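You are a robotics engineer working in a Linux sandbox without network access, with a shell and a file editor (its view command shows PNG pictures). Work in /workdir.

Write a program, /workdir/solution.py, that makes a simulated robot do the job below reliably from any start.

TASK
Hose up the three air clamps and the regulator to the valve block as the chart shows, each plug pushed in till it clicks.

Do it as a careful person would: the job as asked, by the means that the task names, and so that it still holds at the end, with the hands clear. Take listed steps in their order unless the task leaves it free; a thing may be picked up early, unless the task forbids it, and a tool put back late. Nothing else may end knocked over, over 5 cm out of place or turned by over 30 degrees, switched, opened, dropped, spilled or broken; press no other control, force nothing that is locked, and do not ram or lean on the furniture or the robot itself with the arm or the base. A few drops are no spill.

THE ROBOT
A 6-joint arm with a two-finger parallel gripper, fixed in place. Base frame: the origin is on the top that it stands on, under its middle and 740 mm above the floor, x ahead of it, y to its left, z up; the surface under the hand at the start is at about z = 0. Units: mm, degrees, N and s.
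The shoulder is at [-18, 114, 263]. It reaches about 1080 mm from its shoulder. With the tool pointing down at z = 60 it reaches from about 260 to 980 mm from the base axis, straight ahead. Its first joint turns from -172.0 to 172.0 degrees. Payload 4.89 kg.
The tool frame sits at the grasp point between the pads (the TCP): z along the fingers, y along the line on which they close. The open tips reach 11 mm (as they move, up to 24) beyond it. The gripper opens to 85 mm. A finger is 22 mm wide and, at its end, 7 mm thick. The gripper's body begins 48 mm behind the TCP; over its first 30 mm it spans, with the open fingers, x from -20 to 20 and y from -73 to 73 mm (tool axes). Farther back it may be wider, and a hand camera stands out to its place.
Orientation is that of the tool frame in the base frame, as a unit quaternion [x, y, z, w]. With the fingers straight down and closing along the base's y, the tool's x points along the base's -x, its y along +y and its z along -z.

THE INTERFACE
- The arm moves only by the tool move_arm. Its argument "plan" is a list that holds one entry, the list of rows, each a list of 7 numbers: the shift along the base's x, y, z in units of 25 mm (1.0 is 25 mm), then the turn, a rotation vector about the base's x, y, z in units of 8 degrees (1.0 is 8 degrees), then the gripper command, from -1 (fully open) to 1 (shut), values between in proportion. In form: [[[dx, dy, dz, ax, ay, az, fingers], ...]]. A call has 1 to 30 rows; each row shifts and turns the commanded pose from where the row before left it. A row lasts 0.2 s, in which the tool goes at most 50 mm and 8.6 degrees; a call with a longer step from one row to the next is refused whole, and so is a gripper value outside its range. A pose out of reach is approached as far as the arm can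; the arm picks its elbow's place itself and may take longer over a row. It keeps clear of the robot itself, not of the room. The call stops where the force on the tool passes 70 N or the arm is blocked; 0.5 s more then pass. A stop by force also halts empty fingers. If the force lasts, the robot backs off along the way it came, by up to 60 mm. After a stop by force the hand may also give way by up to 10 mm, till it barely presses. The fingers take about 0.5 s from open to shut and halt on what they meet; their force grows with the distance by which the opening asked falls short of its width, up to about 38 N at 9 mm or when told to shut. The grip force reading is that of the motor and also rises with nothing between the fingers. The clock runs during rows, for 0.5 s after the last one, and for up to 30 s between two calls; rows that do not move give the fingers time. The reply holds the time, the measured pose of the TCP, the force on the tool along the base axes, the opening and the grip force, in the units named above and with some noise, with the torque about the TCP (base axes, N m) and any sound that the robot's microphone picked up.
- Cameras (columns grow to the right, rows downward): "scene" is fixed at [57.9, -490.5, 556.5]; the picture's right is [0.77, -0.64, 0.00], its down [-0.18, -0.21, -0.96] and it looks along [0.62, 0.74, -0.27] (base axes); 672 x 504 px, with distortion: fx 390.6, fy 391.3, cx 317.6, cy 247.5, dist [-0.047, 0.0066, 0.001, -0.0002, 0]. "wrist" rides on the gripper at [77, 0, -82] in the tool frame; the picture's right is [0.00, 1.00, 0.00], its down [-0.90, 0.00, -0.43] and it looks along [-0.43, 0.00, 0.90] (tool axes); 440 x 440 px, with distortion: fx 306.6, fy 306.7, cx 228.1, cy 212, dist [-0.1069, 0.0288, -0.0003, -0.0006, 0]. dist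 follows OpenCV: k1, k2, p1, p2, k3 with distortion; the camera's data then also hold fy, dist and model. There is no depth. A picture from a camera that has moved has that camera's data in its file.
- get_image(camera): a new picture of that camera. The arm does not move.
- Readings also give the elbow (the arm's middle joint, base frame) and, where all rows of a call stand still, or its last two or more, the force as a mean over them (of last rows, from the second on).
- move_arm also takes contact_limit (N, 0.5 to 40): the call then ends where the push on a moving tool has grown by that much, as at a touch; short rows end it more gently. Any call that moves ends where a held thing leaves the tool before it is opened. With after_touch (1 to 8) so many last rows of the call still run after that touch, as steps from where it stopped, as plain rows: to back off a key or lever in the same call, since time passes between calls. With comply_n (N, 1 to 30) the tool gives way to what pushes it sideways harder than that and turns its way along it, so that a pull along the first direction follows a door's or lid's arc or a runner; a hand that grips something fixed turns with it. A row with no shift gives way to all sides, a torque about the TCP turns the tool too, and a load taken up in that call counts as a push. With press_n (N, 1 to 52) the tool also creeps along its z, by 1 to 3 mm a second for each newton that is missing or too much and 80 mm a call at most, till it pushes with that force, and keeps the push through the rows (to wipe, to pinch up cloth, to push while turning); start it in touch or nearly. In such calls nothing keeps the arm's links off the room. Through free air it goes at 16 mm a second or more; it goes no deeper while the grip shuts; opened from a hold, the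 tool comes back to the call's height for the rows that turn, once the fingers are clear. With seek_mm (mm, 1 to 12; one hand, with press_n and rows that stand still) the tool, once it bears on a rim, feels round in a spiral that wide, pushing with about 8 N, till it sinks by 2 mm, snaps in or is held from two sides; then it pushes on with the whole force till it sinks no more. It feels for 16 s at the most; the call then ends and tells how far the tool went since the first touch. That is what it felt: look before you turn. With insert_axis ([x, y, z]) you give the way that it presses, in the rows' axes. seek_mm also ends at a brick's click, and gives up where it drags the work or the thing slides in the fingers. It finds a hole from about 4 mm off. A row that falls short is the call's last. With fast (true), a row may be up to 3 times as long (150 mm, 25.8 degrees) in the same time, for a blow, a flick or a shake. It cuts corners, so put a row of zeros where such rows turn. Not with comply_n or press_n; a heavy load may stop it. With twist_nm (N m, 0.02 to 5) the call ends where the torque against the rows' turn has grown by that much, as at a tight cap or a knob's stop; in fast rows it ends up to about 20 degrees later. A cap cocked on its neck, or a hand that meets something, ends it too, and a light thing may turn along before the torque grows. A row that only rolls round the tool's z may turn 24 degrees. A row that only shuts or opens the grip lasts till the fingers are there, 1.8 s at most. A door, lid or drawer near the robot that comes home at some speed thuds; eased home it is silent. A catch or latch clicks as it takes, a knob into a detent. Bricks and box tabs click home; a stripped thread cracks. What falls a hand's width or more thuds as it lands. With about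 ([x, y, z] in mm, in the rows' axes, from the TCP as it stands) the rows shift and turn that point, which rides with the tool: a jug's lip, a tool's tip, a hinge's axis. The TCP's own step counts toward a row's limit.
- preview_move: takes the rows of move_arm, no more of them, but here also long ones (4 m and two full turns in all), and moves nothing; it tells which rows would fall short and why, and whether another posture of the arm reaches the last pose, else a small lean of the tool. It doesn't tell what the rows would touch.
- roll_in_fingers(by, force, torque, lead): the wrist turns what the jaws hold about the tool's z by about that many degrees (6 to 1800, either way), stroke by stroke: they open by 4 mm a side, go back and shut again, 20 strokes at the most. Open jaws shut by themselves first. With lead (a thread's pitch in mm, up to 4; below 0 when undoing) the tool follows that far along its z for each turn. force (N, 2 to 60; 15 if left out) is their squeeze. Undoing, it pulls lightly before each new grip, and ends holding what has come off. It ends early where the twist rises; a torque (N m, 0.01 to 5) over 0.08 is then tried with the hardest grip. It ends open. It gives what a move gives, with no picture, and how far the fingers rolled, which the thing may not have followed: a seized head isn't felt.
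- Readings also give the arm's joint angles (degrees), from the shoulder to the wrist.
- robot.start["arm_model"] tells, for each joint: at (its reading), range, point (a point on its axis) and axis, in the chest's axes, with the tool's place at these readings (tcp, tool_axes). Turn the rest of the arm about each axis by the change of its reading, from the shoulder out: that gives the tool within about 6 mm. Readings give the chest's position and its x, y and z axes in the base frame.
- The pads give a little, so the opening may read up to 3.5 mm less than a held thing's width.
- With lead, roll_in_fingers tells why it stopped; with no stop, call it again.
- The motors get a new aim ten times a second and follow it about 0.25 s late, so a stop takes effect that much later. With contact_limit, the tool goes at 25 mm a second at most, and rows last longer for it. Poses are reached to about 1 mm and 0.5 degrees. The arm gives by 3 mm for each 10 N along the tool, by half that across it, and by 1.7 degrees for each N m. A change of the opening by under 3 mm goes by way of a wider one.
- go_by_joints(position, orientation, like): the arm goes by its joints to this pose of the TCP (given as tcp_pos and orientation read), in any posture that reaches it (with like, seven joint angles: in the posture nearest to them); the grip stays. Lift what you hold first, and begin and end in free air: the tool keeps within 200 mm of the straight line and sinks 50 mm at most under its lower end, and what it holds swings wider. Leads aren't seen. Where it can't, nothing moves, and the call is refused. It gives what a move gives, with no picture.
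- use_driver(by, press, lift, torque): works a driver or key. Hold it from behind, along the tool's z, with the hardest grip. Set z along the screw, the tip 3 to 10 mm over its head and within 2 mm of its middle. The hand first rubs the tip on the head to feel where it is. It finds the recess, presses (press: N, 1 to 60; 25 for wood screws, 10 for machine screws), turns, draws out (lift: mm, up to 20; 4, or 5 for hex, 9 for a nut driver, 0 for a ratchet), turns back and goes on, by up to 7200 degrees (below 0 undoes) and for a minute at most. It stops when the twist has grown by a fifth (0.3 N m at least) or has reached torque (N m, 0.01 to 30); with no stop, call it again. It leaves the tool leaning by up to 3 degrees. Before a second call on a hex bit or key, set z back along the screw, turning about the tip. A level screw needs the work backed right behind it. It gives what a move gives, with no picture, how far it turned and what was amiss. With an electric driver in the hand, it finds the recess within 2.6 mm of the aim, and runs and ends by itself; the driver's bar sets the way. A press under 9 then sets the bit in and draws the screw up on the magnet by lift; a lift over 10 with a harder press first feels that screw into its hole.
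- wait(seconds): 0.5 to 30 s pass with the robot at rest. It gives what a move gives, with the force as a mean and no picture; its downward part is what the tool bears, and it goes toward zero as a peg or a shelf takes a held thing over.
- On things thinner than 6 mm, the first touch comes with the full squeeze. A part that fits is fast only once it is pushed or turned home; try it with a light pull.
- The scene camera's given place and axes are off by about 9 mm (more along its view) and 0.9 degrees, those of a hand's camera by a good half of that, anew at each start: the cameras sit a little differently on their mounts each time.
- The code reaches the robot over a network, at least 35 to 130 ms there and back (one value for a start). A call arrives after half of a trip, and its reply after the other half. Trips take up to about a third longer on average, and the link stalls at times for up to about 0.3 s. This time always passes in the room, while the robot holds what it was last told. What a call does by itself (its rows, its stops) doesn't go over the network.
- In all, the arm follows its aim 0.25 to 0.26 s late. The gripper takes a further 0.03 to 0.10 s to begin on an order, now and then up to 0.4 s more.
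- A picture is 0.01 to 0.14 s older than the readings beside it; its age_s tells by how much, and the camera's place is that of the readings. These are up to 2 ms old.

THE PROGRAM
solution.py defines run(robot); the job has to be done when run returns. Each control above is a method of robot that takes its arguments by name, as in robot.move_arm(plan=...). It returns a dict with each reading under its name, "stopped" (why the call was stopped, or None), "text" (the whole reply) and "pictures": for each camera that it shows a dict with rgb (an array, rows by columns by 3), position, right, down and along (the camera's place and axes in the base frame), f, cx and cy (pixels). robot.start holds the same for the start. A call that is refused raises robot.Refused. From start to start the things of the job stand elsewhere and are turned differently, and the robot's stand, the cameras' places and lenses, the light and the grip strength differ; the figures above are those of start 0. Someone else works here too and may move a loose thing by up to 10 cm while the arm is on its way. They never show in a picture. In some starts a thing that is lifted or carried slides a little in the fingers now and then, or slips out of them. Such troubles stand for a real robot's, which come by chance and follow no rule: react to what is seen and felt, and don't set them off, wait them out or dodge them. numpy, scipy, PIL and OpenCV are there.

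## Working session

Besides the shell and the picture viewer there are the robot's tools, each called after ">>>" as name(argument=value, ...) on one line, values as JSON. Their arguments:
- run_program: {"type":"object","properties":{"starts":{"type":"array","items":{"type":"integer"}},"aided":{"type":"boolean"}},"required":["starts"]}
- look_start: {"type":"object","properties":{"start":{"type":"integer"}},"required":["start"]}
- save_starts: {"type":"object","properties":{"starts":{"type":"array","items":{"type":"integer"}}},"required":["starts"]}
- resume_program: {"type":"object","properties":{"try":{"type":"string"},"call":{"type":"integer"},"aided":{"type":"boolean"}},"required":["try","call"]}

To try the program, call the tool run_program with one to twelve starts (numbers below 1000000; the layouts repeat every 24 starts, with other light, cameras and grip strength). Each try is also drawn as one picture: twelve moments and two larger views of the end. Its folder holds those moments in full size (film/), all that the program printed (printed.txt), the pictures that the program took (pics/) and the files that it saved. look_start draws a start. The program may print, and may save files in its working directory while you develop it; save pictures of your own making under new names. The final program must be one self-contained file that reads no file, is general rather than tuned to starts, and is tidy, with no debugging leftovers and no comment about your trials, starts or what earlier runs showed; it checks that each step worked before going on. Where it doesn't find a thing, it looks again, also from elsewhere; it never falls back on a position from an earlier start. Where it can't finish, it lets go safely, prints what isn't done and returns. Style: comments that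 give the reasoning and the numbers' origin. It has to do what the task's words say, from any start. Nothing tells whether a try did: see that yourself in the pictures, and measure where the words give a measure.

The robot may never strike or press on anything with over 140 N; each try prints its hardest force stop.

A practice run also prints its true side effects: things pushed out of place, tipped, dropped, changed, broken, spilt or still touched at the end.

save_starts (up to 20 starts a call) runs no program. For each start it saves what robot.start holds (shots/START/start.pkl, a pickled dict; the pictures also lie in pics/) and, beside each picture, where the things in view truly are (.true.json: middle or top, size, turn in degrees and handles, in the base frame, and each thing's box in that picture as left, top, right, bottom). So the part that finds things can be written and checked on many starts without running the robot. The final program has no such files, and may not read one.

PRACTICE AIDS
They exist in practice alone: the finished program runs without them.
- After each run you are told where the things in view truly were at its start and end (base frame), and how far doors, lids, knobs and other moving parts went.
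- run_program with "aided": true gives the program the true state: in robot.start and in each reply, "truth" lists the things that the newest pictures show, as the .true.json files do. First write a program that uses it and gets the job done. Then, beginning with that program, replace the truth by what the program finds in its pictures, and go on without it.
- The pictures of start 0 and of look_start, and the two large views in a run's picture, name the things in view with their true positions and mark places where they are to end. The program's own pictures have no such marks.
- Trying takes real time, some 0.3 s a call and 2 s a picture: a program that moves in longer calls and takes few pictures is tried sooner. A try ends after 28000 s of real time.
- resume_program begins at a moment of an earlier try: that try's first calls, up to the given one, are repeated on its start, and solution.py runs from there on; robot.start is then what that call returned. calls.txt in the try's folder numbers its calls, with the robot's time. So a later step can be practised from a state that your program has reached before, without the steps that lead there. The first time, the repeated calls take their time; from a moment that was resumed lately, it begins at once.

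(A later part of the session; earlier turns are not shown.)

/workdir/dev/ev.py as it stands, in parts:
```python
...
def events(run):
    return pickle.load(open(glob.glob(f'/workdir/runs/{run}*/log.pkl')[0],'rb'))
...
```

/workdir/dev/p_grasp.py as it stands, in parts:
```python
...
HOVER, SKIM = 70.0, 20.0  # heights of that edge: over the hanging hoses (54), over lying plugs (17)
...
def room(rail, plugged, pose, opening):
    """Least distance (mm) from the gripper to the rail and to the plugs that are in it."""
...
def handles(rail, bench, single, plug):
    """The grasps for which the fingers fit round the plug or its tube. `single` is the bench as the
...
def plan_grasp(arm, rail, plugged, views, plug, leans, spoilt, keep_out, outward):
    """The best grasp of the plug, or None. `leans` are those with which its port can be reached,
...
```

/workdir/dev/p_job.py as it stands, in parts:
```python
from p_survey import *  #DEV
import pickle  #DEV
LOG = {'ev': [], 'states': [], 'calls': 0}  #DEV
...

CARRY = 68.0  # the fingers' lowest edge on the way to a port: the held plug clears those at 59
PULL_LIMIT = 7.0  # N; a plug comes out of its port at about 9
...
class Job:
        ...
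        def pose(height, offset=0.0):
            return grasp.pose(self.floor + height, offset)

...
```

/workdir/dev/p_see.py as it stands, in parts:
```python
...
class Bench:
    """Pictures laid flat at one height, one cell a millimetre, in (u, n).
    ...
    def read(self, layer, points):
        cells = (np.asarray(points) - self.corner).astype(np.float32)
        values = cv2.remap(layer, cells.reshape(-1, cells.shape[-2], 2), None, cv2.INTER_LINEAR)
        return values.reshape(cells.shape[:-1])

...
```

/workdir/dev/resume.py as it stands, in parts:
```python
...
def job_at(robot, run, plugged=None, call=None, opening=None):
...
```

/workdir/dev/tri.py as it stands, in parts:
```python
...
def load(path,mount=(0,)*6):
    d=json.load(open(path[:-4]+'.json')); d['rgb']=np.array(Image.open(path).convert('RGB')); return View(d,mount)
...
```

```bash
cd /workdir/dev; cat p_grasp.py; cat resume.py x_go.py brief.py tops.py ev.py t_smoke.py; ls ../ ../tries 2>/dev/null | head -80
```

```text
from p_see import *  #DEV

# The edge of the shut fingertips that is lowest when the hand leans (tool frame), and their size.
FINGER_CORNER = np.array([-11.0, 0.0, 23.7])
FINGER_WIDTH, FINGER_THICKNESS = 22.0, 7.0
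WEDGE_OPENINGS = (11, 17, 23)  # from just over a plug's top flat (8.5) to clear of its corners (17)
HOVER, SKIM = 70.0, 20.0  # heights of that edge: over the hanging hoses (54), over lying plugs (17)


def gripper_hull(opening):
    """Points all over the fingers, their linkage, the body and the camera (tool frame)."""
    points = []
    for back in np.arange(0, 140, 6.0):
        # Outline from the data sheet and the hand camera's view of the fingers.
        stations = [0, 20, 38, 50, 72, 95, 110, 140]
        outer = np.interp(back, stations, np.r_[opening / 2 + np.array([7, 9, 18, 32]), 55 + opening / 5, 66, 45, 40])
        half = np.interp(back, stations, [11, 11, 12, 14, 18, 20, 38, 38])
        for y in np.linspace(opening / 2 * (back < 50), outer, int(outer / 7) + 1):
            points += [(x, side * y, FINGER_CORNER[2] - back) for x in (-half, 0, half) for side in (-1, 1)]
    return np.vstack([points, CAMERA_AT + np.array(list(product((-15, 15), (-20, 0, 20), (-15, 15))))])


def room(rail, plugged, pose, opening):
    """Least distance (mm) from the gripper to the rail and to the plugs that are in it."""
    u, n, z = rail.local(pose[0] + pose[1].apply(gripper_hull(opening))).T
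    # Front and top of the base plate, the blocks, the valves and the clamps, from their pictures.
    gaps = [np.maximum(front - n, z - top).min() for front, top in [(-10, 8), (0, 90), (5, 130), (20, 220)]]
    for port in plugged:
        # The first 10 mm of tube behind the ferrule hardly give either.
        gaps.append(np.hypot(np.hypot(u - PORT_U[port], z - PORT_HEIGHT), np.minimum(n + 38, 0)).min() - HEX_HALF_WIDTH)
    return min(gaps)


@dataclass
class Grasp:
    """A way to take a plug. The fingers' lowest edge comes down at `place`, the hand heads along
    `angle`. It passes the hanging hoses `entry` beside that place, shut if that is not zero, and
    takes the plug up past them `way_out` beside it."""

    rail: Rail
    plug: Plug
    part: str  # "body", "stem" or "tube"; the last two only serve to lay the plug elsewhere
    cost: float
    place: np.ndarray
    angle: float
    lean: float
    opening: float
    forward: float = 0.0  # along the plug, from where it is held for plugging in
    tight: bool = False  # the fingers first have to wedge a neighbour aside
    roll: float = 0.0
    entry: np.ndarray = field(default_factory=lambda: np.zeros(2))
    way_out: np.ndarray = field(default_factory=lambda: np.zeros(2))
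    final: bool = False  # good enough to plug in with
    height: float = 0.0  # of the lowest edge over the bench when the fingers shut

    def pose(self, height, offset=0.0, place=None, angle=None):
        place, angle = self.place if place is None else place, self.angle if angle is None else angle
        turn = Rotation.from_rotvec(self.roll * heading(self.rail.yaw + angle), degrees=True) * hand(self.rail.yaw + angle, self.lean)
        lower_finger = (self.opening / 2 + FINGER_THICKNESS) * np.sin(np.radians(abs(self.roll)))
        return self.rail.at(*(place + offset), height + lower_finger) - turn.apply(FINGER_CORNER), turn

    def likeness(self, other):
        """1 for the same grasp of the same plug, a half for one of the same kind, else 0."""
        if np.linalg.norm(self.plug.place - other.plug.place) > 20 or (self.part, self.tight) != (other.part, other.tight):
            return 0
        return 1 if abs(self.forward - other.forward) < 15 * (self.part == "tube") + 3 and abs(wrap(self.angle - other.angle)) < 8 else 0.5

    def __repr__(self):  #DEV
        return f"[{self.part}{'!' * self.tight} a{(self.place-self.plug.place)@flat(self.plug.angle):.0f} l{self.lean} y{self.angle-self.plug.angle:.0f} r{self.roll} o{self.opening:.0f} e{self.entry.round()}{'' if np.allclose(self.entry, self.way_out) else ' x' + str(self.way_out.round())} c{self.cost:.1f}]"  #DEV


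def grip_offset(lean):
    """Where the fingers' lowest edge goes along a plug, so that their front edge stays 4 mm behind
    the body's front and cannot meet the port before the plug clicks."""
    return HEX_HALF_LENGTH - 4 - FINGER_WIDTH * np.cos(np.radians(lean))


def footprint(along, lean, across):
    """What a finger covers within 13 mm of the bench, where it would meet a plug or a tube on a tube."""
    slope = np.tan(np.radians(max(lean, 1)))
    return patch(np.linspace(along - 13 * slope - 1, along + min(FINGER_WIDTH * np.cos(np.radians(lean)), 13 / slope) + 1, 9), across)


def fit_fingers(bench, taken, centre, angle, along, lean, half):
    """Place, opening and play of fingers that stand round something `half` wide at `centre` and
    clear of what is `taken`, or None."""
    across, free = np.arange(half + 2.5, half + 15, 0.5), []
    for side in (-1, 1):
        hit = bench.read(taken, spread_out(centre, angle, footprint(along, lean, side * across))).reshape(-1, len(across)).max(0) > 0.45
        free.append((across[hit.argmax()] if hit.any() else across[-1]) - FINGER_THICKNESS - 1)
    if min(free) < half + 1:
        return None
    return centre + along * flat(angle) + (free[1] - free[0]) / 2 * flat(angle - 90), sum(free), min(free) - half


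def handles(rail, bench, single, plug):
    """The grasps for which the fingers fit round the plug or its tube. `single` is the bench as the
    steepest picture alone shows it, for the tube, which may rise from the bench."""
    lying = cv2.blur(bench.lying, (3, 3))
    for lean, forward in product((45, 35, 25, 10, 0, -15), (0, -6, 7, 14)):
        along, cost = grip_offset(max(lean, 25)) + forward, abs(lean - 45) / 12 + abs(forward) / 10
        blocked = bench.read(lying, spread_out(plug.place, plug.angle, footprint(along, lean, (-17, -14, -11, 11, 14, 17)))).mean()
        yield Grasp(rail, plug, "body", cost + 4 + 25 * blocked, plug.at(along), plug.angle, lean, WEDGE_OPENINGS[-1], forward, True)
        for skew in (0, -10, 10, -20, 20, -30, 30):
            half = HEX_HALF_WIDTH * np.cos(np.radians(skew)) + HEX_HALF_LENGTH * abs(np.sin(np.radians(skew)))
            fit = fit_fingers(bench, lying, plug.place, plug.angle + skew, along, lean, half)
            if fit:
                yield Grasp(rail, plug, "body", cost + (skew / 12) ** 2 + (6.5 - fit[2]) / 3, fit[0], plug.angle + skew, lean, fit[1], forward)
    fit = fit_fingers(bench, lying, plug.place, plug.angle, HEX_HALF_LENGTH + 2, 0, TUBE_RADIUS)
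    if fit:
        yield Grasp(rail, plug, "stem", 9 + (6.5 - fit[2]) / 3, fit[0], plug.angle, 0, fit[1])
    steps = single.follow(plug.colour, plug.at(TUBE_START), plug.angle + 180, 200)
    course = way_to(steps, len(steps) - 1, 0)
    for k, lean in product(range(4, len(course) - 2, 2), (10, 35)):
        way = course[k - 4] - course[k + 1]
        angle = bearing(way) - 90
        trials = spread_out(course[k], angle, patch([0], np.arange(-4, 4.1, 0.5)))
        fills = single.read(single.tint[plug.colour], spread_out(trials, np.full(len(trials), angle), patch(range(-4, 21, 4), (-3.5, 0, 3.5)))).mean(1)
        fit = fills.max() > 0.7 and fit_fingers(single, cv2.blur(single.first, (3, 3)), trials[fills.argmax()], angle, 0, lean, TUBE_RADIUS + 1.5)
        if fit:
            yield Grasp(rail, plug, "tube", 8.5 + k / 8 + (6.5 - fit[2]) / 3, fit[0], angle, lean, fit[1], -5 * k)


def depth_under(span, places):
    """How far (mm) places on the bench lie inside the V in which a hose hangs between two ports.
    Seen from above, its legs turn inwards 55 mm from the face and meet at 205 mm."""
    left, right = PORT_U[list(span)]
    u, n = np.moveaxis(np.asarray(places, float), -1, 0)
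    return (right - left) / 2 * np.minimum((n + 205) / 150, 1) - abs(u - (left + right) / 2)


def hanging(bench, eye, outward):
    """A test of how much hanging hose lies over an outline at given places and heading.
    With `outward` (1 or -1) the outline is also to be on that side of any hose near by."""
    aloft = cv2.blur(bench.first * (1 - cv2.dilate(bench.lying, np.ones((5, 5)))), (3, 3))
    if outward:
        aloft = cv2.dilate(aloft, np.ones((1, 46)), anchor=(0 if outward > 0 else 45, 0))

    def test(places, angle, outline):
        points = spread_out(places, np.full(len(places), angle), outline)
        # Things at the ports' height appear spread out from the point under the camera.
        return bench.read(aloft, eye[:2] + (points - eye[:2]) * (eye[2] - bench.height) / (eye[2] - PORT_HEIGHT)).max(-1) > 0.4

    return test


def fingertips(grasp, opening):
    half = opening / 2 + FINGER_THICKNESS + 1.5
    return patch(np.linspace(-4, FINGER_WIDTH * np.cos(np.radians(grasp.lean)) + 5, 9), np.linspace(-half, half, 13))


def find_way_out(grasp, in_the_way):
    """The nearest offset at which the held plug rises clear of the hanging hoses and to which the
    fingers get without pushing one along. A hose that it lifted would be dragged to the port."""
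    steps = patch(range(-60, 21, 4), range(-60, 61, 4))
    steps = steps[np.argsort(np.linalg.norm(steps, axis=1))]
    steps = steps[~in_the_way(grasp.plug.place + grasp.entry + steps, grasp.plug.angle, patch(range(-9, 34, 3), range(-9, 10, 3)))]
    for share in (1, 0.75, 0.5, 0.25):
        if len(steps):
            steps = steps[~in_the_way(grasp.place + grasp.entry + share * steps, grasp.angle, fingertips(grasp, 0))]
    return grasp.entry + (steps[0] if len(steps) else 0)


def plan_grasp(arm, rail, plugged, views, plug, leans, spoilt, keep_out, outward):
    """The best grasp of the plug, or None. `leans` are those with which its port can be reached,
    `spoilt` earlier grasps that came to nothing, `keep_out` the spans that it must not be lifted
    from, since its hose would then hook round theirs."""
    bench, eye, raised = Bench(rail, views, plug.height), rail.local(views[0].at), plug.height - AXIS_HEIGHT
    grasps = []
    for grasp, roll in product(list(handles(rail, bench, Bench(rail, views[:1], plug.height), plug)), (0, -6, -12)):
        on_body = grasp.part == "body"
        final = on_body and not (roll or raised or grasp.forward) and grasp.lean in leans
        failures = sum(grasp.likeness(other) for other in spoilt)
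        depth = max([depth_under(span, grasp.place) for span in keep_out], default=-np.inf)
        if (on_body or not roll) and depth < (35 if on_body else 0):
            cost = grasp.cost + 4 * (not final) - roll / 3 + 4 * failures + max(depth, 0) / 4
            grasps.append(replace(grasp, roll=roll, final=final, cost=cost))
    entries = patch(range(-40, 21, 4), range(-56, 57, 4))
    entries = entries[np.argsort(np.linalg.norm(entries, axis=1))]
    near = any(depth_under(span, plug.place) > -30 for span in keep_out)
    in_the_way, best = hanging(bench, eye, outward * near), None
    for grasp in sorted(grasps, key=lambda g: g.cost):
        if best and grasp.cost >= best.cost:
            break
        lowest = raised * (grasp.part != "tube")
        if room(rail, plugged, grasp.pose(lowest + 1), grasp.opening) < 1 or not arm.reaches(grasp.pose(lowest), grasp.pose(HOVER), bent=15):
            continue

        def clear(offset, opening):
            return all(room(rail, plugged, grasp.pose(height, offset), opening) > 1 for height in np.arange(lowest + 10, 71, 10))

        open_above = grasp.part == "tube" or raised > 20 or not in_the_way(grasp.place[None], grasp.angle, fingertips(grasp, grasp.opening))[0]
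        if open_above and clear(0, grasp.opening):
            best = grasp
        elif grasp.part != "tube":
            offsets = spread_out(np.zeros(2), grasp.angle, entries[1:])
            for offset in offsets[~in_the_way(grasp.place + offsets, grasp.angle, fingertips(grasp, 0))][:60]:
                if clear(offset, 0) and room(rail, plugged, grasp.pose(lowest + SKIM), grasp.opening) > 0:
                    grasp.entry, grasp.cost = offset, grasp.cost + 1 + np.linalg.norm(offset) / 20
                    best = grasp if best is None or grasp.cost < best.cost else best
                    break
    if best and best.part == "body":
        best.way_out = find_way_out(best, in_the_way)
    return best
"""Dev only: build a Job in the middle of an earlier try."""
import pickle, glob, types
from p_job import *
import p_job
class Counting:
    def __init__(self, robot, n=0):
        self._r, self.n = robot, n
        self.start, self.Refused = dict(robot.start), robot.Refused
    def __getattr__(self, name):
        f = getattr(self._r, name)
        def call(**k):
            self.n += 1; p_job.LOG['calls'] = self.n
            return f(**k)
        return call
def job_at(robot, run, plugged=None, call=None, opening=None):
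    l = pickle.load(open(glob.glob(f'/workdir/runs/{run}*/log.pkl')[0], 'rb'))
    base = l.get('start') or pickle.load(open(sorted(glob.glob('/workdir/shots/*/start.pkl'))[0], 'rb'))
    for k in ('arm_model', 'chest position'): robot.start[k] = base[k]
    job = Job.__new__(Job)
    job.arm = Arm(robot); job.arm.mount = l['mount']; job.rail = l['rail']
    if opening is not None: job.arm.grip = 1 - 2 * opening / 85
    job.spans = [(0,3),(1,6),(2,7),(4,10),(5,11),(8,12),(9,13)]
    job.floor = 1.0; job.spoilt = []
    if call is not None:
        st = [s for s in l['states'] if s[0] <= call][-1]; plugged = st[1]; job.floor = st[2]
    job.plugged = set(plugged); job.clicked = set(plugged); job.core = [(4,10),(5,11)]; job.centre = PORT_U[[4,10,5,11]].mean()
    p_job.LOG.update(rail=job.rail, mount=job.arm.mount, start=dict(base, pictures=None))
    return job
from resume import *
def run(robot):
    run_, call, *rest = open('/workdir/dev/resume.txt').read().split()
    robot.n = 0
    job = job_at(robot, run_, plugged=eval(rest[0]) if rest else None, call=None if rest else int(call))
    p_job.run(robot, job)
import sys,re,glob
# compact view: drop the steps that went through at the first go
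for run in sys.argv[1:]:
    run,_,rng=run.partition(':'); lo,hi=(map(int,rng.split('-')) if rng else (0,999))
    t=open(glob.glob(f'/workdir/runs/{run}*/out.txt')[0]).read()
    t=re.sub(r'STOP None True.*\n','',t)
    t=re.sub(r'  crossed.*\n','',t); t=re.sub(r' seen \[.*?\] -?\d+ s\S+ f\S+','',t) if 0 else t
    blocks=re.split(r'\n(?=#)',t); print('==',run); 
    for b in blocks[1:]:
        k=int(re.match(r'#(\d+)',b).group(1))
        if not lo<=k<=hi: continue
        ok=re.search(r'  ([A-Z0-9 ]+) r-?\d+ seen.*?\| \[[^\]]*\] True$',b) and b.count('|  ')+b.count('| [')==1 and '!' not in b and 'LOST' not in b and 'STOP' not in b
        if ok and not rng: print(b.split()[0],re.search(r'  ([A-Z0-9 ]+) r-?\d+ seen',b).group(1),re.search(r'pick (\S+)',b).group(1).split('|')[0]+')',end='; '); continue
        b=re.sub(r' c\d+ t\d+','',b); b=re.sub(r'seen \[.*?\] -?\d+ s\S+ f\S+ \| \[[^\]]*\] True','OK',b); b=re.sub(r' \| \[[^\]]*\]','|',b); b=re.sub(r'seen \[.*?\] -?\d+ s\S+ f\S+','',b)
        b=re.sub(r'\|[01]\.\d\d\)',lambda m:')' if float(m.group(0)[1:5])>0.85 else m.group(0),b); b=b.replace(' e[0. 0.]','').replace(' y0 r0','').replace(' y0 r0.0','').replace('survey ','s')
        b=re.sub(r'STOP (.{0,70}).*',r'STOP \1',b)
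        if 'no grasp' in b and 'pick' not in b:
            key=re.search(r'no grasp (\w)\((-?\d+)',b); key=(key.group(1),int(key.group(2))//12)
            if key==globals().get('last'): print('#%d same;'%k,end=' '); continue
            last=key
        print('\n'+re.sub(r'\s+',' ',b)[:330],end='; ')
    print()
from ev import *
# usage: RUN i,i,i RUN i,i ... : chosen events side by side
ims=[]; A=sys.argv[1:]
while A:
    run,idx=A[:2]; A=A[2:]; l=events(run)
    for i in map(int,idx.split(',')):
        e=l['ev'][i]; v=e[1][0] if isinstance(e[1],list) else e[1]
        im=np.clip(v.rgb*(100/np.median(v.rgb))**0.7,0,255).astype(np.uint8)
        im=cv2.resize(im[20:330,65:375],(340,340),interpolation=cv2.INTER_CUBIC) if e[0]=='top' else cv2.resize(im,(340,340),interpolation=cv2.INTER_AREA)
        cv2.putText(im,f'{run[9:]}:{i} {e[0]}',(5,333),0,0.5,(255,255,255),1); ims.append(im)
grid(ims,min(5,len(ims)),'/workdir/dev/m1.png')
from data import *
from p_job import *
def events(run):
    return pickle.load(open(glob.glob(f'/workdir/runs/{run}*/log.pkl')[0],'rb'))
if __name__=='__main__':
    ims=[]; A=sys.argv[1:]
    while A:
        run,kinds,lo,hi=A[:4]; A=A[4:]
        l=events(run); kinds=kinds.split(','); n=len(l['ev']); lo=int(lo); hi=int(hi)
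        if lo<0: lo+=n; hi+=n
        for i,e in enumerate(l['ev']):
            if lo<=i<hi and (e[0] in kinds or kinds==['all']):
                v=e[1][0] if isinstance(e[1],list) else e[1]
                im=v.rgb.copy(); im=np.clip(im*(100/np.median(im))**0.7,0,255).astype(np.uint8)
                if e[0]=='top': im=cv2.resize(im[20:330,65:375],(380,380),interpolation=cv2.INTER_CUBIC)
                else: im=cv2.resize(im,(380,380),interpolation=cv2.INTER_AREA)
                cv2.putText(im,f'{run[-2:]}:{i} {e[0]}',(5,372),0,0.55,(255,255,255),1); ims.append(im)
        print(run,' '.join(f"{i}{e[0][:2]}" for i,e in enumerate(l['ev']) if lo<=i<hi))
    grid(ims[:20],min(5,len(ims)) if len(ims)>8 or len(ims)==5 else min(4,len(ims)),'/workdir/dev/m1.png')
from ev import *
import types, resume, time
for s,i,span,port in [(48,0,(2,7),7),(48,13,(8,12),8),(65,16,(8,12),8),(48,33,(2,7),7),(59,0,(1,6),6),(64,0,(2,7),7)]:
    l=events(f'019_start{s}'); robot=types.SimpleNamespace(start=dict(l['start']))
    job=resume.job_at(robot,f'019_start{s}',plugged=l['ev'][i][2])
    job.arm.reply=dict(job.arm.reply); t=time.time()
    sv=Survey(job.rail,l['ev'][i][1]); rank=sorted(job.spans,key=lambda e:PORT_U[list(e)].mean()).index(span); lane=np.linspace(-187,421,7)[rank]
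    hose=min(sv.hoses(PORT_COLOUR[port]),key=lambda h:abs(h.place()[0]-lane)); e=job.preparation(hose,span,port)
    print(s,i,hose,e and (e.plug,e.port))
    if e:
        g=Grasp(job.rail,e.plug,'body',0,e.plug.at(-6),e.plug.angle,45,30)
        p,a,c=job.resting_places(e,g,sv); k=c.argmin(); print('   ->',p[k].round(),a[k].round(),c[k].round(1),round(time.time()-t,1))
for s,i,ko,out in [(48,16,[],1),(65,17,[(4,10),(5,11)],1),(65,19,[(4,10),(5,11)],1),(48,34,[(4,10),(5,11)],-1),(48,22,[(4,10),(5,11)],1)]:
    l=events(f'019_start{s}'); robot=types.SimpleNamespace(start=dict(l['start'])); e=l['ev'][i]
    job=resume.job_at(robot,f'019_start{s}',plugged=e[4])
    print(s,i,e[3],plan_grasp(job.arm,job.rail,job.plugged,e[1],e[3],[45,35,25],[],ko,out))
../:
dev
pics
runs
shots
solution.py
start0
```

View /workdir/start0/pics/000_scene.png

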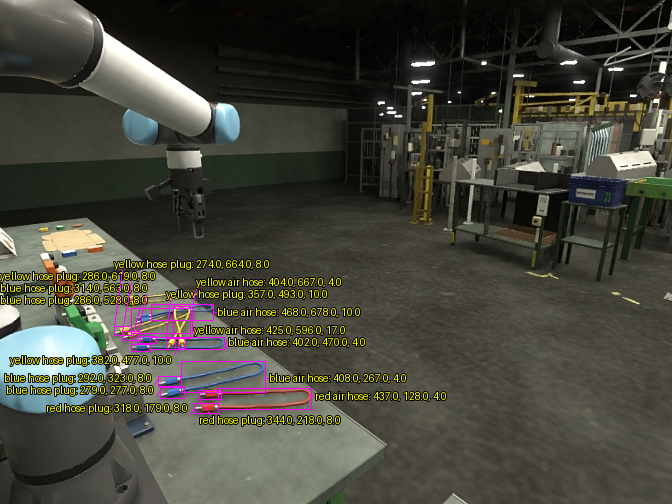

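```bash
cd /workdir/dev; ls ../runs | tail -30; du -sh ../runs; df -h /workdir | tail -1; free -m; ls -la ../runs/021_start99 ../runs/021_start100 | head -50; python3 brief.py 021_start96 021_start99 021_start100 021_start107 021_start108 | cut -c1-400
```

```text
019_start50
019_start51
019_start53
019_start54
019_start57
019_start59
019_start63
019_start64
019_start65
019_start66
019_start71
020_start72
020_start74
020_start83
020_start84
020_start88
020_start89
020_start90
020_start94
021_start100
021_start107
021_start108
021_start110
021_start113
021_start115
021_start117
021_start118
021_start119
021_start96
021_start99
4.2G	../runs
/dev/vda        252G  5.7G   76G   7% /
               total        used        free      shared  buff/cache   available
Mem:            3987         410        3031          13         799        3577
Swap:              0           0           0
../runs/021_start100:
total 64812
drwxr-xr-x  4 agent agent     4096 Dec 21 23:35 .
drwxr-xr-x 81 agent agent     4096 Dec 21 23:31 ..
drwxr-xr-x  2 agent agent    36864 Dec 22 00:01 .link
-rw-r--r--  1 agent agent 66286344 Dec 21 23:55 log.pkl
-rw-r--r--  1 agent agent     4274 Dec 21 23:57 out.txt
drwxr-xr-x  2 agent agent    12288 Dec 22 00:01 pics
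-rw-r--r--  1 agent agent        0 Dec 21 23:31 printed.txt
-rw-r--r--  1 agent agent      453 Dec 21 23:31 solution.py

../runs/021_start99:
total 124048
drwxr-xr-x  4 agent agent      4096 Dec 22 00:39 .
drwxr-xr-x 81 agent agent      4096 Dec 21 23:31 ..
-rw-r--r--  1 agent agent     16433 Jan  1  1970 calls.txt
drwxr-xr-x  2 agent agent      4096 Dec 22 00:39 film
-rw-r--r--  1 agent agent   1353100 Jan  1  1970 film.png
-rw-r--r--  1 agent agent 125592809 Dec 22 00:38 log.pkl
-rw-r--r--  1 agent agent      6416 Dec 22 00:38 out.txt
drwxr-xr-x  2 agent agent     20480 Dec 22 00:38 pics
-rw-r--r--  1 agent agent        20 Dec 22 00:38 printed.txt
-rw-r--r--  1 agent agent       453 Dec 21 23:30 solution.py
== 021_start96

#0 s320 hose [b(274,-143,-22), b(250,-136,-1)]X0 2 pick b(274,-144,-22) [body a4 l10 o25 c10.0] h0.4 f1 w17.6 move lay [ 290. -136.] -11 15.4 ; 
#2 s250 hose [b(292,-136,-13), b(250,-138,18)]X0 2 pick b(293,-136,-14) [body a-6 l45 o30 c4.0] h-0.2 f1 w17.3 move lay [ 237. -192.] 9 12.4 withdraw stopped [ 241. -233. 44.] [-0. 0. 0.] withdraw stopped [ 243. -235. 47.] [-1. 0. 1.]; 
#4 s390 hose [b(235,-189,13), b(267,-178,17)] 3 wedge 3.1 f2 wedge 0.1 f4 pick b(268,-176,18) [body! a-8 l35 o23 c10.2] h1.1 f1 w17.3 move lay [ 356. -168.] -8 0.9 withdraw stopped [ 346. -215. 60.] [-0. -1. 1.]; 
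#6 s320 hose [b(233,-188,21), b(354,-169,-8)] 2; 
#7 s16 hose [y(54,-150,51), y(38,-174,74)]X1 2 wedge 1.6 f0 wedge -0.0 f4 pick y(38,-174,74) [body! a-6 l45 o23 c9.2] h-0.0 f0 w15.1 move lay [ 14. -70.] 31 1.7 ; 
#9 s-54 hose [y(-6,-101,31), y(17,-76,39)] 2; #10 1A b(29,-33,-40); 
#13 s146 mate (b(132,-75,-39), 43, 10) 113; #14 ORANGE OPEN y(223,-68,11); #17 ORANGE CLOSE b(132,-74,-38); #20 1B y(175,-58,33); #23 3A b(208,-133,0); #26 3B y(412,-146,-18); 
#29 s300 mate (b(349,-154,-72), 10, 10) 80 mate (y(-24,-79,74), 56, 16) (y(404,-146,-68), 35, 9) (y(-32,-108,-180|0.69), 64, 24) 106; 
#30 s290 mate (b(349,-154,-72), 11, 11) 80 wedge 6.2 f3 wedge 6.0 f4 pick b(348,-154,-72) [body! a-6 l45 o23 c12.0] h6.4 f1 w15.6 move lay [348. -98.] -51 0.9 ; #32 WHITE CLOSE b(348,-97,-52); #35 WHITE OPEN y(409,-120,-63); 
#38 s16 hose [y(-34,-108,66), y(-24,-79,73)] 1 pick y(-24,-78,71) [body a-6 l45 y-10 r0 o30 c2.2] h1.2 f4 w15.1 carry stopped row 7: the force on the tool changed by as much a [142. -47. 68.] lay [-16. -62.] 36 1.1 ; #41 2B y(-20,-48,28); #44 2A b(-120,-85,-15); 
#47 s20 mate (y(-16,-90,51), 10, 10) 80 mate (b(-57,-92,53), 9, 9) 80; #48 GREEN CLOSE b(-56,-92,52); #51 GREEN OPEN y(-14,-90,51); #54 P r(-225,-138,-34); #57 REGULATOR OUT r(-166,-96,52); 
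#60 s360; 
#61 s150; 
#62 s-80 RESULT 14 1375.5 [] ; 
== 021_start99

#0 s320 hose [b(294,-112,-34), b(333,-138,-37)] 2; 
#1 s16 hose [y(13,-72,-18), y(-8,-68,2)]X1 2 wedge 4.6 f0 wedge 1.0 f3 pick y(-8,-68,1) [body! a8 l45 o23 c11.7] h1.3 f0 w17.2 move lay [ 56. -124.] -17 3.6 ; 
#3 s-54 hose [y(23,-94,-26), y(58,-126,-27)] 2 pick y(22,-93,-26) [body a-6 l45 o30 c4.0] h1.4 f0 w17.0 move lay [-34. -93.] -6 0.6 ; 
#5 s86 hose [y(-32,-92,-5), y(56,-126,-27)] 3; #6 1A b(60,-63,10); 
#9 s146 mate (b(103,-30,-10), 21, 7) (b(-122,-97,28), 60, 13) 95; #10 ORANGE OPEN y(215,-122,19); #13 ORANGE CLOSE b(102,-31,-10); #16 1B y(170,-84,50); 
#19 s320 hose [b(354,-138,-24), b(326,-134,9)]X1 1 pick b(326,-133,8) [body a6 l35 o28 c6.9] h1.1 f0 w17.0 move lay [ 414. -101.] -12 1.0 withdraw stopped [ 407. -131. 58.] [ 0. 1. -0.] withdraw stopped [ 408. -132. 66.] [-0. -0. -1.]; #21 3A b(347,-98,-2); 
#24 s421 hose [y(390,-190,-2), y(437,-191,-3)] 1 pick y(390,-189,0) [body a-5 l45 y-30 r0 o42 c6.2] h0.5 f0 w17.3 3B r0 False| True; 
#28 s300 mate (b(364,-108,-57), 10, 10) 80 mate (y(416,-170,-78), 29, 9) 100; #29 WHITE CLOSE b(362,-108,-57); 
#32 s326 mate (y(428,-79,-52), 30, 10) 100 pick y(426,-80,-52) [body a-6 l45 o30 c0.0] h0.8 f2 w17.3 WHITE OPEN r-20 False home True; #35 2B y(64,-133,-34); #38 2A b(-70,-111,71); 
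#41 s20 mate (y(11,-37,31), 6, 6) 80 mate (b(-70,-144,69), 16, 16) 80; #42 GREEN CLOSE b(-68,-145,70); 
#45 s34 mate (y(7,-30,24), 9, 9) 80 no grasp y(7,-30,24) y(9,-30,27) no grasp y(7,-30,24) y(6,-28,22); #48 same; #51 same; #54 same; #57 same; #60 same; #63 same; #66 same; #69 same; 
#72 s-187 hose [r(-250,-52,0), r(-204,-51,1)] 1 pick r(-202,-52,0) [body a-6 l45 o30 c0.0] h1.0 f1 w17.1 P r0 False| False home True; #76 REGULATOR OUT r(-164,-84,50); 
#79 s360; 
#80 s150; 
#81 s-80 RESULT 13 1689.2 [] ; 
== 021_start100

#0 s320 hose [b(322,-62,8), b(369,-56,7)] 2; 
#1 s16 hose [y(-1,-51,-14), y(45,-62,-14)] 2 pick y(45,-63,-15) [body a-6 l45 o30 c4.0] h0.7 f0 w17.6 move lay [ 69. -143.] -24 2.3 ; 
#3 s-54 hose [y(-4,-100,-19), y(72,-142,-32)] 2; #4 1A b(115,-106,33); 
#7 s146 mate (b(114,-29,0), 20, 7) 93; #8 ORANGE OPEN y(245,-115,-49); 
#11 s146 mate (b(133,-23,41), 29, 15) 94 pick b(134,-24,44) [body a-5 l45 y-20 r0 o39 e[ 2. -4.] x[ 2. -8.] c4.0] h0.9 f0 w18.3 move lay [ 222. -128.] -60 2.4 ; #13 ORANGE CLOSE b(216,-84,-51); 
#16 s211 mate (y(249,-26,7), 19, 9) 90 pick y(246,-28,4,z14) [body a-12 l45 o30 c4.6] h7.3 f4 w18.2 move lay [158. -92.] 49 1.4 ; 
#18 s271 mate (y(165,-88,38), 25, 9) 96 pick y(165,-88,38) [body a-6 l45 o30 c0.0] h0.1 f1 w17.3 1B r0 False| False home True; 
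#22 s320 hose [b(322,-63,8), b(369,-56,7)] 1 pick b(322,-63,8) [body a-6 l45 o30 e[ 1. -8.] x[ 1. -24.] c1.4] h0.4 f4 w17.1 3A r0 False| True; 
#26 s421 hose [y(448,-79,-6), y(495,-84,-8)] 1 pick y(448,-80,-5) [body a-5 l45 y-20 r0 o39 e[-2. -4.] c4.0] h1.0 f1 w17.7 3B r0 False| True; 
#30 s300 mate (b(328,-76,-44), 8, 8) 80 mate (y(389,-100,-55), 48, 8) 120; #31 WHITE OPEN y(388,-101,-56); #34 WHITE CLOSE b(327,-77,-44); #37 2B y(72,-143,-32); 
#40 s-86 hose [b(-150,-72,-4), b(-101,-81,-2)] 1 pick b(-102,-82,0) [body a-6 l45 o30 c0.0] h-0.1 f2 w17.5 2A r0 False| True; 
#44 s20 mate (y(6,-86,46), 8, 8) 80 mate (b(-102,-41,38), 16, 16) 80; #45 GREEN CLOSE b(-100,-42,38); 
#48 s34 mate (y(7,-86,46), 8, 8) 80 pick y(7,-86,46) [body a-6 l45 o30 c0.0] h1.1 f1 w17.4 ; 
== 021_start107

#0 s320 hose [b(310,-108,29), b(344,-92,29)] 2; 
#1 s16 hose [y(-30,-110,4), y(17,-108,2)] 2; #2 1A b(102,-92,-19); 
#5 s146 mate (b(161,-71,-40), 30, 8) 101; #6 1B y(202,-82,-11); #9 ORANGE OPEN y(238,-83,-47); #12 ORANGE CLOSE b(160,-70,-40); 
#15 s320 hose [b(310,-108,30), b(344,-92,29)] 1 pick b(310,-108,26) [body a-6 l45 o30 e[ 5. -2.] x[21. -6.] c1.3] h1.0 f0 w17.3 3A r0 False home True; 
#18 s421 hose [y(437,-104,-71), y(428,-85,-50)]X0 2 wedge 7.9 f4 wedge 7.9 f3 pick y(436,-105,-73) [body! a-6 l45 o23 c10.8] h8.2 f1 w16.3 move lay [396. -49.] -28 2.4 ; 
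#20 s351 hose [y(395,-54,-52,z28)] 2; 
#21 s480 hose [y(395,-54,-50,z28)] 1 pick y(394,-50,-36) [body a-6 l45 o30 c4.0] h1.1 f0 w17.3 move lay [418. -90.] -29 0.7 ; #23 3B y(386,-86,-52); 
#26 s300 mate (b(338,-65,-41), 9, 9) 80 mate (y(402,-132,-66), 16, 12) 85; 
#27 s326 mate (y(401,-132,-66), 32, 12) 100 pick y(399,-133,-66) [body a-6 l45 o30 c0.0] h-0.1 f1 w16.2 WHITE OPEN r0 False| True; 
#31 s290 mate (b(345,-34,-32), 11, 11) 80 no grasp b(345,-34,-32) b(343,-34,-33) no grasp b(345,-34,-32) b(346,-32,-28); #34 same; #37 same; #40 same; #43 same; #46 same; #49 same; #52 same; #55 same; #58 2B y(17,-108,1); 
#61 s-86 hose [b(-150,-109,0), b(-176,-118,28)]X0 1 pick b(-150,-109,0) [body a8 l45 o26 c6.9] h0.1 f1 w17.1 move lay [-238. -101.] 17 0.9 ; #63 2A b(-180,-82,18); 
#66 s20 mate (y(-21,-97,53), 9, 9) 80 mate (b(-112,-70,53), 31, 11) 100; #67 GREEN CLOSE b(-110,-70,52); #70 GREEN OPEN y(-20,-97,52); 
#73 s-187 hose [r(-154,-218,88), r(-145,-160,76)] 1 pick r(-146,-160,75) [body a-6 l45 o30 c0.0] h0.5 f1 w17.2 P r0 False| False home True; #77 REGULATOR OUT r(-168,-176,83); 
#80 s360; 
#81 s150; 
#82 s-80 RESULT 13 1817.8 ['thud'] ; 
== 021_start108

#0 s320 hose [b(294,-78,-37), b(328,-102,-35)] 2 pick b(292,-80,-38) [body a-6 l45 o30 c4.0] h0.9 f0 w17.3 move lay [356. -48.] -23 8.0 ; 
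#2 s250 hose [b(359,-46,-26), b(384,-68,-23)] 2; 
#3 s16 hose [y(-50,-83,-8), y(-8,-83,-5)] 2; #4 1A b(94,-59,-31); 
#7 s146 mate (b(147,-59,-35), 24, 6) 98; 
#8 s218 hose [y(324,-65,7), y(287,-80,34)]X1 4 pick y(287,-80,33) [body a-6 l45 o30 c4.0] h0.4 f1 w17.0 move lay [423. -88.] -10 1.8 ; 
#10 s148 hose [y(326,-70,4), y(427,-88,-16)] 3 wedge 1.5 f2 wedge 0.1 f4 pick y(326,-70,1) [body! a-6 l45 o23 c6.5] h0.1 f1 w17.2 1B r0 OK; 
#13 s182 mate (y(312,-106,-62), 31, 12) 99 pick y(310,-107,-62) [body a1 l45 y-10 r0 o35 c5.4] h1.2 f3 w16.8 move lay [214. -75.] -42 2.1 ; 
#15 s122 mate (y(209,-80,-45), 34, 10) 104 wedge 0.3 f4 wedge 0.1 f3 pick y(209,-81,-46) [body! a-6 l45 o23 c5.4] h0.6 f1 w17.2 ORANGE OPEN r0 OK; #18 ORANGE CLOSE b(147,-60,-34); 
#21 s320 hose [b(218,-105,-38), b(241,-124,-42)] 1 pick b(242,-125,-47) [body a-6 l45 o28 e[ 22. -23.] c12.5] h14.7 f3 w27.7 MISS move; 
#24 s250 hose [b(216,-102,-38), b(232,-114,-34|0.85)] 1 no grasp b(232,-114,-34|0.85) b(232,-116,-34,z14) no grasp b(232,-114,-34|0.85) b(232,-116,-32,z14|0.81) no grasp b(216,-102,-38) b(218,-102,-38) no grasp b(216,-102,-38) b(219,-100,-40); #29 same; #34 same; #39 same; 
#44 s480 hose [b(233,-114,-32)] 2 no grasp b(233,-114,-32) b(234,-113,-33) wedge 5.0 f2 wedge 0.3 f3 pick b(232,-116,-28,z14|0.81) [body! a-16 l25 o23 e[-20. 29.] c26.9] h0.9 f4 w0.3 MISS move; 
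#48 s320 hose [b(216,-92,-43), b(257,-132,-47|0.72)] 1 pick b(258,-132,-49) [body a-5 l45 y10 r0 o35 e[ 1. -11.] x[ 1. -15.] c8.3] h0.2 f2 w0.0 MISS move; 
#51 s250 hose [b(210,-89,-39), b(246,-118,-40)] 1 pick b(249,-116,-40) [body a-5 l45 y10 r0 o35 e[ 18. -25.] x[ 18. -29.] c16.3] h0.5 f3 w0.0 MISS move; #55 3A b(198,-80,-33); #58 3B y(395,-148,-18); 
#61 s300 mate (b(296,-99,-48), 18, 18) 80 mate (y(400,-140,-68), 29, 9) 100; 
#62 s290 mate (b(296,-98,-49|0.85), 18, 18) 80 pick b(295,-98,-50) [body a-6 l45 o30 e[ 5. -6.] c1.4] h0.4 f4 w0.0 MISS ; 
#65 s230 mate (b(271,-56,-31), 11, 11) 80 no grasp b(271,-56,-31) b(271,-56,-32) no grasp b(271,-56,-31) b(272,-55,-33); #68 same; #71 same; #74 same; #77 same; #80 same; #83 same; #86 same; #89 WHITE OPEN y(396,-137,-69); 
#92 s16 hose [y(-50,-83,-8), y(-8,-83,-6)] 1 pick y(-8,-84,-4) [body a-6 l45 o30 c0.0] h0.9 f1 w17.3 2B r0 False| True; 
#96 s-86 hose [b(-112,-102,-4), b(-150,-107,27)]X0 1 pick b(-112,-103,-3) [body a-6 l45 o30 c4.0] h1.1 f1 w17.3 move lay [-192. -143.] 18 1.6 ; #98 2A b(-148,-113,20); 
#101 s20 mate (y(-14,-81,47), 10, 10) 80 mate (b(-72,-135,66), 21, 9) (b(272,-56,-31), 29, 13) 92; 
#102 s-2 mate (b(-72,-135,66), 21, 9) (b(272,-56,-29), 28, 12) 92; 
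#103 s58 mate (b(-72,-134,66), 20, 9) (b(272,-56,-31), 27, 11) 91; 
#104 s-62 mate (b(-71,-135,66), 29, 9) 78 pick b(-71,-135,66) [body a-6 l45 o30 c0.0] h0.9 f1 w17.4 GREEN CLOSE r0 False| True; #108 GREEN OPEN y(-9,-76,46); #111 P r(-219,-106,-23); #114 REGULATOR OUT r(-170,-92,53); 
#117 s360; 
#118 s150; 
#119 s-80 RESULT 13 2094.1 [] ; 
```

```bash
cd /workdir/dev; python3 tops.py 021_start99 41,45,47 021_start107 26,31,33 021_start96 13,29,47,60
```

```text
(no output)
```

View /workdir/dev/m1.png

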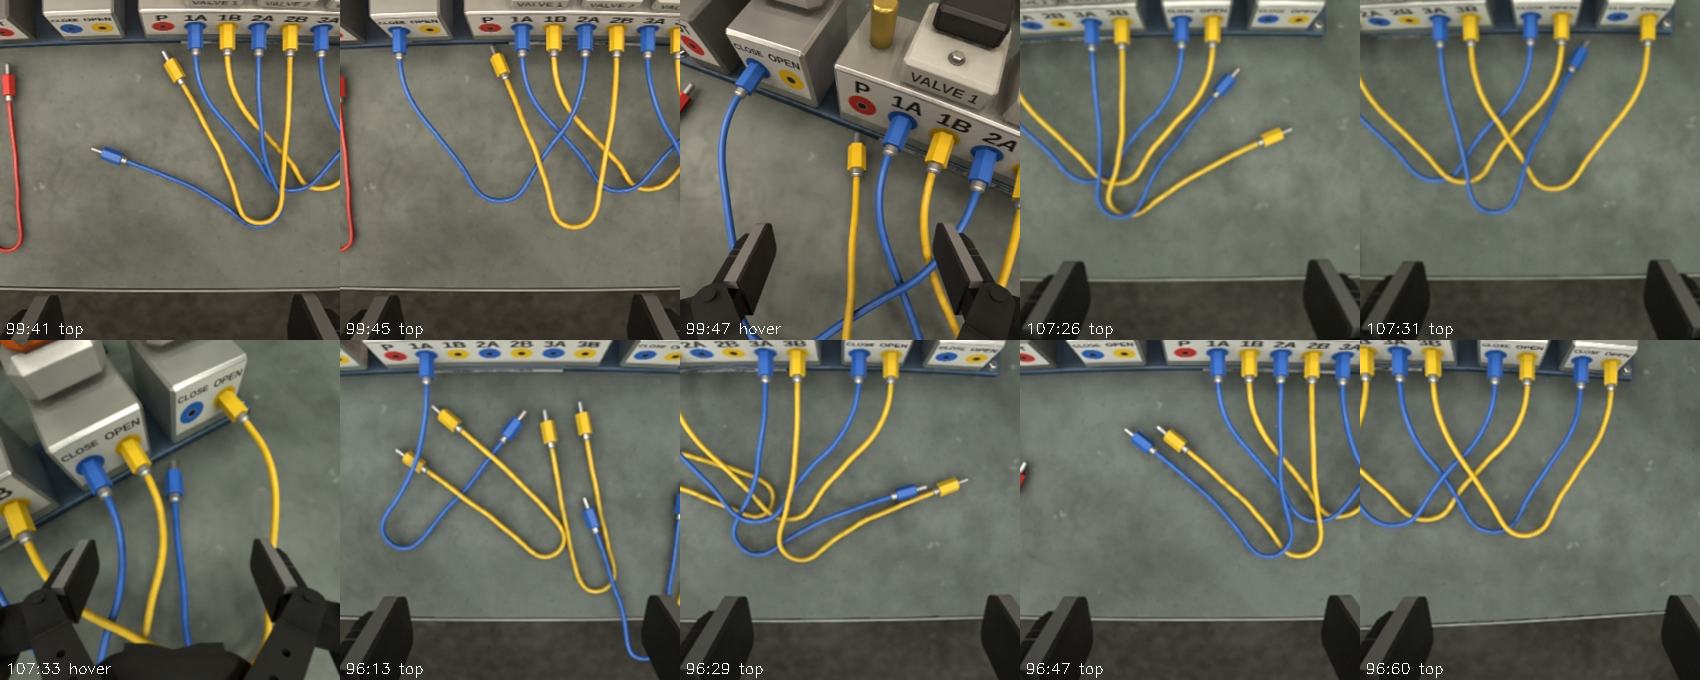

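```bash
cd /workdir/dev; cp p_job.py bak/p_job_021.py; cp p_grasp.py bak/p_grasp_021.py; cp p_survey.py bak/p_survey_021.py
python3 - <<'E'
s=open('p_job.py').read()
old=s[s.index("import pickle  #DEV"):s.index("CARRY = 68.0")]
new='''import pickle, copy, os  #DEV
LOG = {'ev': [], 'states': [], 'calls': 0}  #DEV
def note(*a):  #DEV
    def slim(v):  #DEV
        v = copy.copy(v); v.__dict__.pop('tints', None); return v  #DEV
    a = (a[0], [slim(v) for v in a[1]] if isinstance(a[1], list) else slim(a[1])) + a[2:]  #DEV
    os.makedirs('ev', exist_ok=True); pickle.dump(a, open(f"ev/{len(LOG['ev'])}.pkl", 'wb')); LOG['ev'].append(None)  #DEV
def save():  #DEV
    pickle.dump(LOG, open('log.pkl', 'wb'))  #DEV

'''
open('p_job.py','w').write(s.replace(old,new))
s=open('ev.py').read()
s=s.replace('''    return pickle.load(open(glob.glob(f'/workdir/runs/{run}*/log.pkl')[0],'rb'))
''','''    d=glob.glob(f'/workdir/runs/{run}*/log.pkl')[0]; l=pickle.load(open(d,'rb'))
    if os.path.isdir(d[:-7]+'ev'):
        class Lazy:
            def __len__(s): return len(os.listdir(d[:-7]+'ev'))
            def __getitem__(s,i):
                if i>=len(s): raise IndexError
                return pickle.load(open(d[:-7]+f'ev/{i}.pkl','rb'))
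        l['ev']=Lazy()
    return l
''').replace('from p_job import *','from p_job import *\nimport os')
open('ev.py','w').write(s)
E
rm -rf ../runs/00* ../runs/01[0-8]*/pics ../runs/01[0-8]*/film; du -sh ../runs
cat > t_why.py <<'E'
from ev import *
import types, resume, sys, collections
for run,i,ko,out in [('021_start99',46,[(4,10),(5,11),(8,12),(9,13)],-1),('021_start99',47,[(4,10),(5,11),(8,12),(9,13)],-1),('021_start107',32,[(4,10),(5,11)],1),('021_start107',33,[(4,10),(5,11)],1),('021_start108',66,[],1),('021_start108',67,[],1)]:
    l=events(run); robot=types.SimpleNamespace(start=dict(l['start'])); e=l['ev'][i]
    job=resume.job_at(robot,run,plugged=e[4]); rail=job.rail; plug=e[3]; views=e[1]
    bench=Bench(rail,views,plug.height); print(run,i,plug)
    gs=list(handles(rail,bench,Bench(rail,views[:1],plug.height),plug))
    rs=sorted([(round(room(rail,job.plugged,g.pose(1),g.opening),1),round(room(rail,job.plugged,g.pose(SKIM),g.opening),1),str(g)) for g in gs])[::-1]
    print(len(gs),collections.Counter(g.part for g in gs)); print(*rs[:5],sep='\n')
    print('  ->',plan_grasp(job.arm,job.rail,job.plugged,e[1],e[3],[45,35,25],[],ko,out), plan_grasp(job.arm,job.rail,job.plugged,e[1],e[3],[45,35,25],[],[],out))
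E
python3 t_why.py; grep -n "^#6[25] \|^#21 " ../runs/021_start108/out.txt; grep "^#45 " ../runs/021_start99/out.txt; grep "^#31 " ../runs/021_start107/out.txt
```

```text
3.8G	../runs
021_start99 46 y(9,-30,27|1.00)
192 Counter({'body': 191, 'stem': 1})
(np.float64(7.0), np.float64(-5.9), '[body a-10 l45 y-30 r0.0 o42 e[0. 0.] c6.8]')
(np.float64(3.4), np.float64(-6.8), '[body a-11 l45 y-20 r0.0 o39 e[0. 0.] c3.4]')
(np.float64(2.6), np.float64(-5.8), '[body a-12 l35 y-30 r0.0 o42 e[0. 0.] c7.7]')
(np.float64(2.4), np.float64(-6.7), '[body a-5 l45 y-30 r0.0 o42 e[0. 0.] c6.2]')
(np.float64(0.6), np.float64(-6.6), '[body a-11 l45 y-10 r0.0 o35 e[0. 0.] c1.3]')
  -> None None
021_start99 47 y(6,-28,22|0.94)
191 Counter({'body': 190, 'stem': 1})
(np.float64(4.0), np.float64(-6.5), '[body a-11 l45 y-20 r0.0 o39 e[0. 0.] c3.4]')
(np.float64(3.3), np.float64(-6.7), '[body a-5 l45 y-30 r0.0 o42 e[0. 0.] c6.2]')
(np.float64(0.5), np.float64(-5.8), '[body a-11 l45 y-10 r0.0 o35 e[0. 0.] c1.3]')
(np.float64(-0.3), np.float64(-6.3), '[body a-5 l45 y-20 r0.0 o39 e[0. 0.] c2.8]')
(np.float64(-0.5), np.float64(-5.8), '[body a-13 l35 y-20 r0.0 o39 e[0. 0.] c4.2]')
  -> None None
021_start107 32 b(343,-34,-33|0.99)
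192 Counter({'body': 191, 'stem': 1})
(np.float64(8.2), np.float64(-4.4), '[body a-10 l45 y30 r0.0 o42 e[0. 0.] c6.8]')
(np.float64(4.7), np.float64(-6.6), '[body a-11 l45 y20 r0.0 o39 e[0. 0.] c3.4]')
(np.float64(4.1), np.float64(-5.5), '[body a-12 l35 y30 r0.0 o42 e[0. 0.] c7.7]')
(np.float64(3.7), np.float64(-6.5), '[body a-5 l45 y30 r0.0 o42 e[0. 0.] c6.2]')
(np.float64(0.7), np.float64(-5.8), '[body a-13 l35 y20 r0.0 o39 e[0. 0.] c4.2]')
  -> None None
021_start107 33 b(346,-32,-28|0.93)
190 Counter({'body': 189, 'stem': 1})
(np.float64(5.2), np.float64(-6.8), '[body a-11 l45 y20 r0.0 o39 e[0. 0.] c3.4]')
(np.float64(3.7), np.float64(-6.8), '[body a-5 l45 y30 r0.0 o42 e[0. 0.] c6.2]')
(np.float64(1.4), np.float64(-6.8), '[body a-11 l45 y10 r0.0 o35 e[0. 0.] c1.3]')
(np.float64(0.7), np.float64(-5.9), '[body a-13 l35 y20 r0.0 o39 e[0. 0.] c4.2]')
(np.float64(0.7), np.float64(-6.5), '[body a-5 l45 y20 r0.0 o39 e[0. 0.] c2.8]')
  -> None None
021_start108 66 b(271,-56,-32|0.98)
190 Counter({'body': 189, 'stem': 1})
(np.float64(26.3), np.float64(15.1), '[body a-11 l45 y20 r0.0 o39 e[0. 0.] c3.4]')
(np.float64(21.8), np.float64(9.2), '[body a-5 l45 y30 r0.0 o42 e[0. 0.] c6.2]')
(np.float64(21.2), np.float64(14.3), '[body a-14 l25 y30 r0.0 o42 e[0. 0.] c8.5]')
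(np.float64(21.1), np.float64(11.5), '[body a-5 l45 y20 r0.0 o39 e[0. 0.] c2.8]')
(np.float64(20.9), np.float64(16.5), '[body a-13 l35 y20 r0.0 o39 e[0. 0.] c4.2]')
  -> [body a-6 l45 y0 r0 o30 e[-9.  1.] x[-17.   1.] c1.4] [body a-6 l45 y0 r0 o30 e[-9.  1.] x[-17.   1.] c1.4]
021_start108 67 b(272,-55,-33|0.94)
191 Counter({'body': 188, 'tube': 2, 'stem': 1})
(np.float64(58.0), np.float64(52.4), '[tube a-76 l35 y-0 r0.0 o15 e[0. 0.] c11.4]')
(np.float64(43.5), np.float64(43.5), '[tube a-86 l10 y1 r0.0 o14 e[0. 0.] c11.8]')
(np.float64(24.3), np.float64(14.1), '[body a-12 l35 y30 r0.0 o42 e[0. 0.] c7.7]')
(np.float64(24.2), np.float64(14.9), '[body a-11 l45 y20 r0.0 o39 e[0. 0.] c3.4]')
(np.float64(21.6), np.float64(9.2), '[body a-5 l45 y30 r0.0 o42 e[0. 0.] c6.2]')
  -> [body a-6 l45 y0 r0 o30 e[-9.  1.] x[-17.   1.] c1.4] [body a-6 l45 y0 r0 o30 e[-9.  1.] x[-17.   1.] c1.4]
38:#21 c247 t441 survey 320
87:#62 c552 t911 survey 290
90:#65 c577 t976 survey 230
#45 c503 t861 survey 34
#31 c339 t558 survey 290
```

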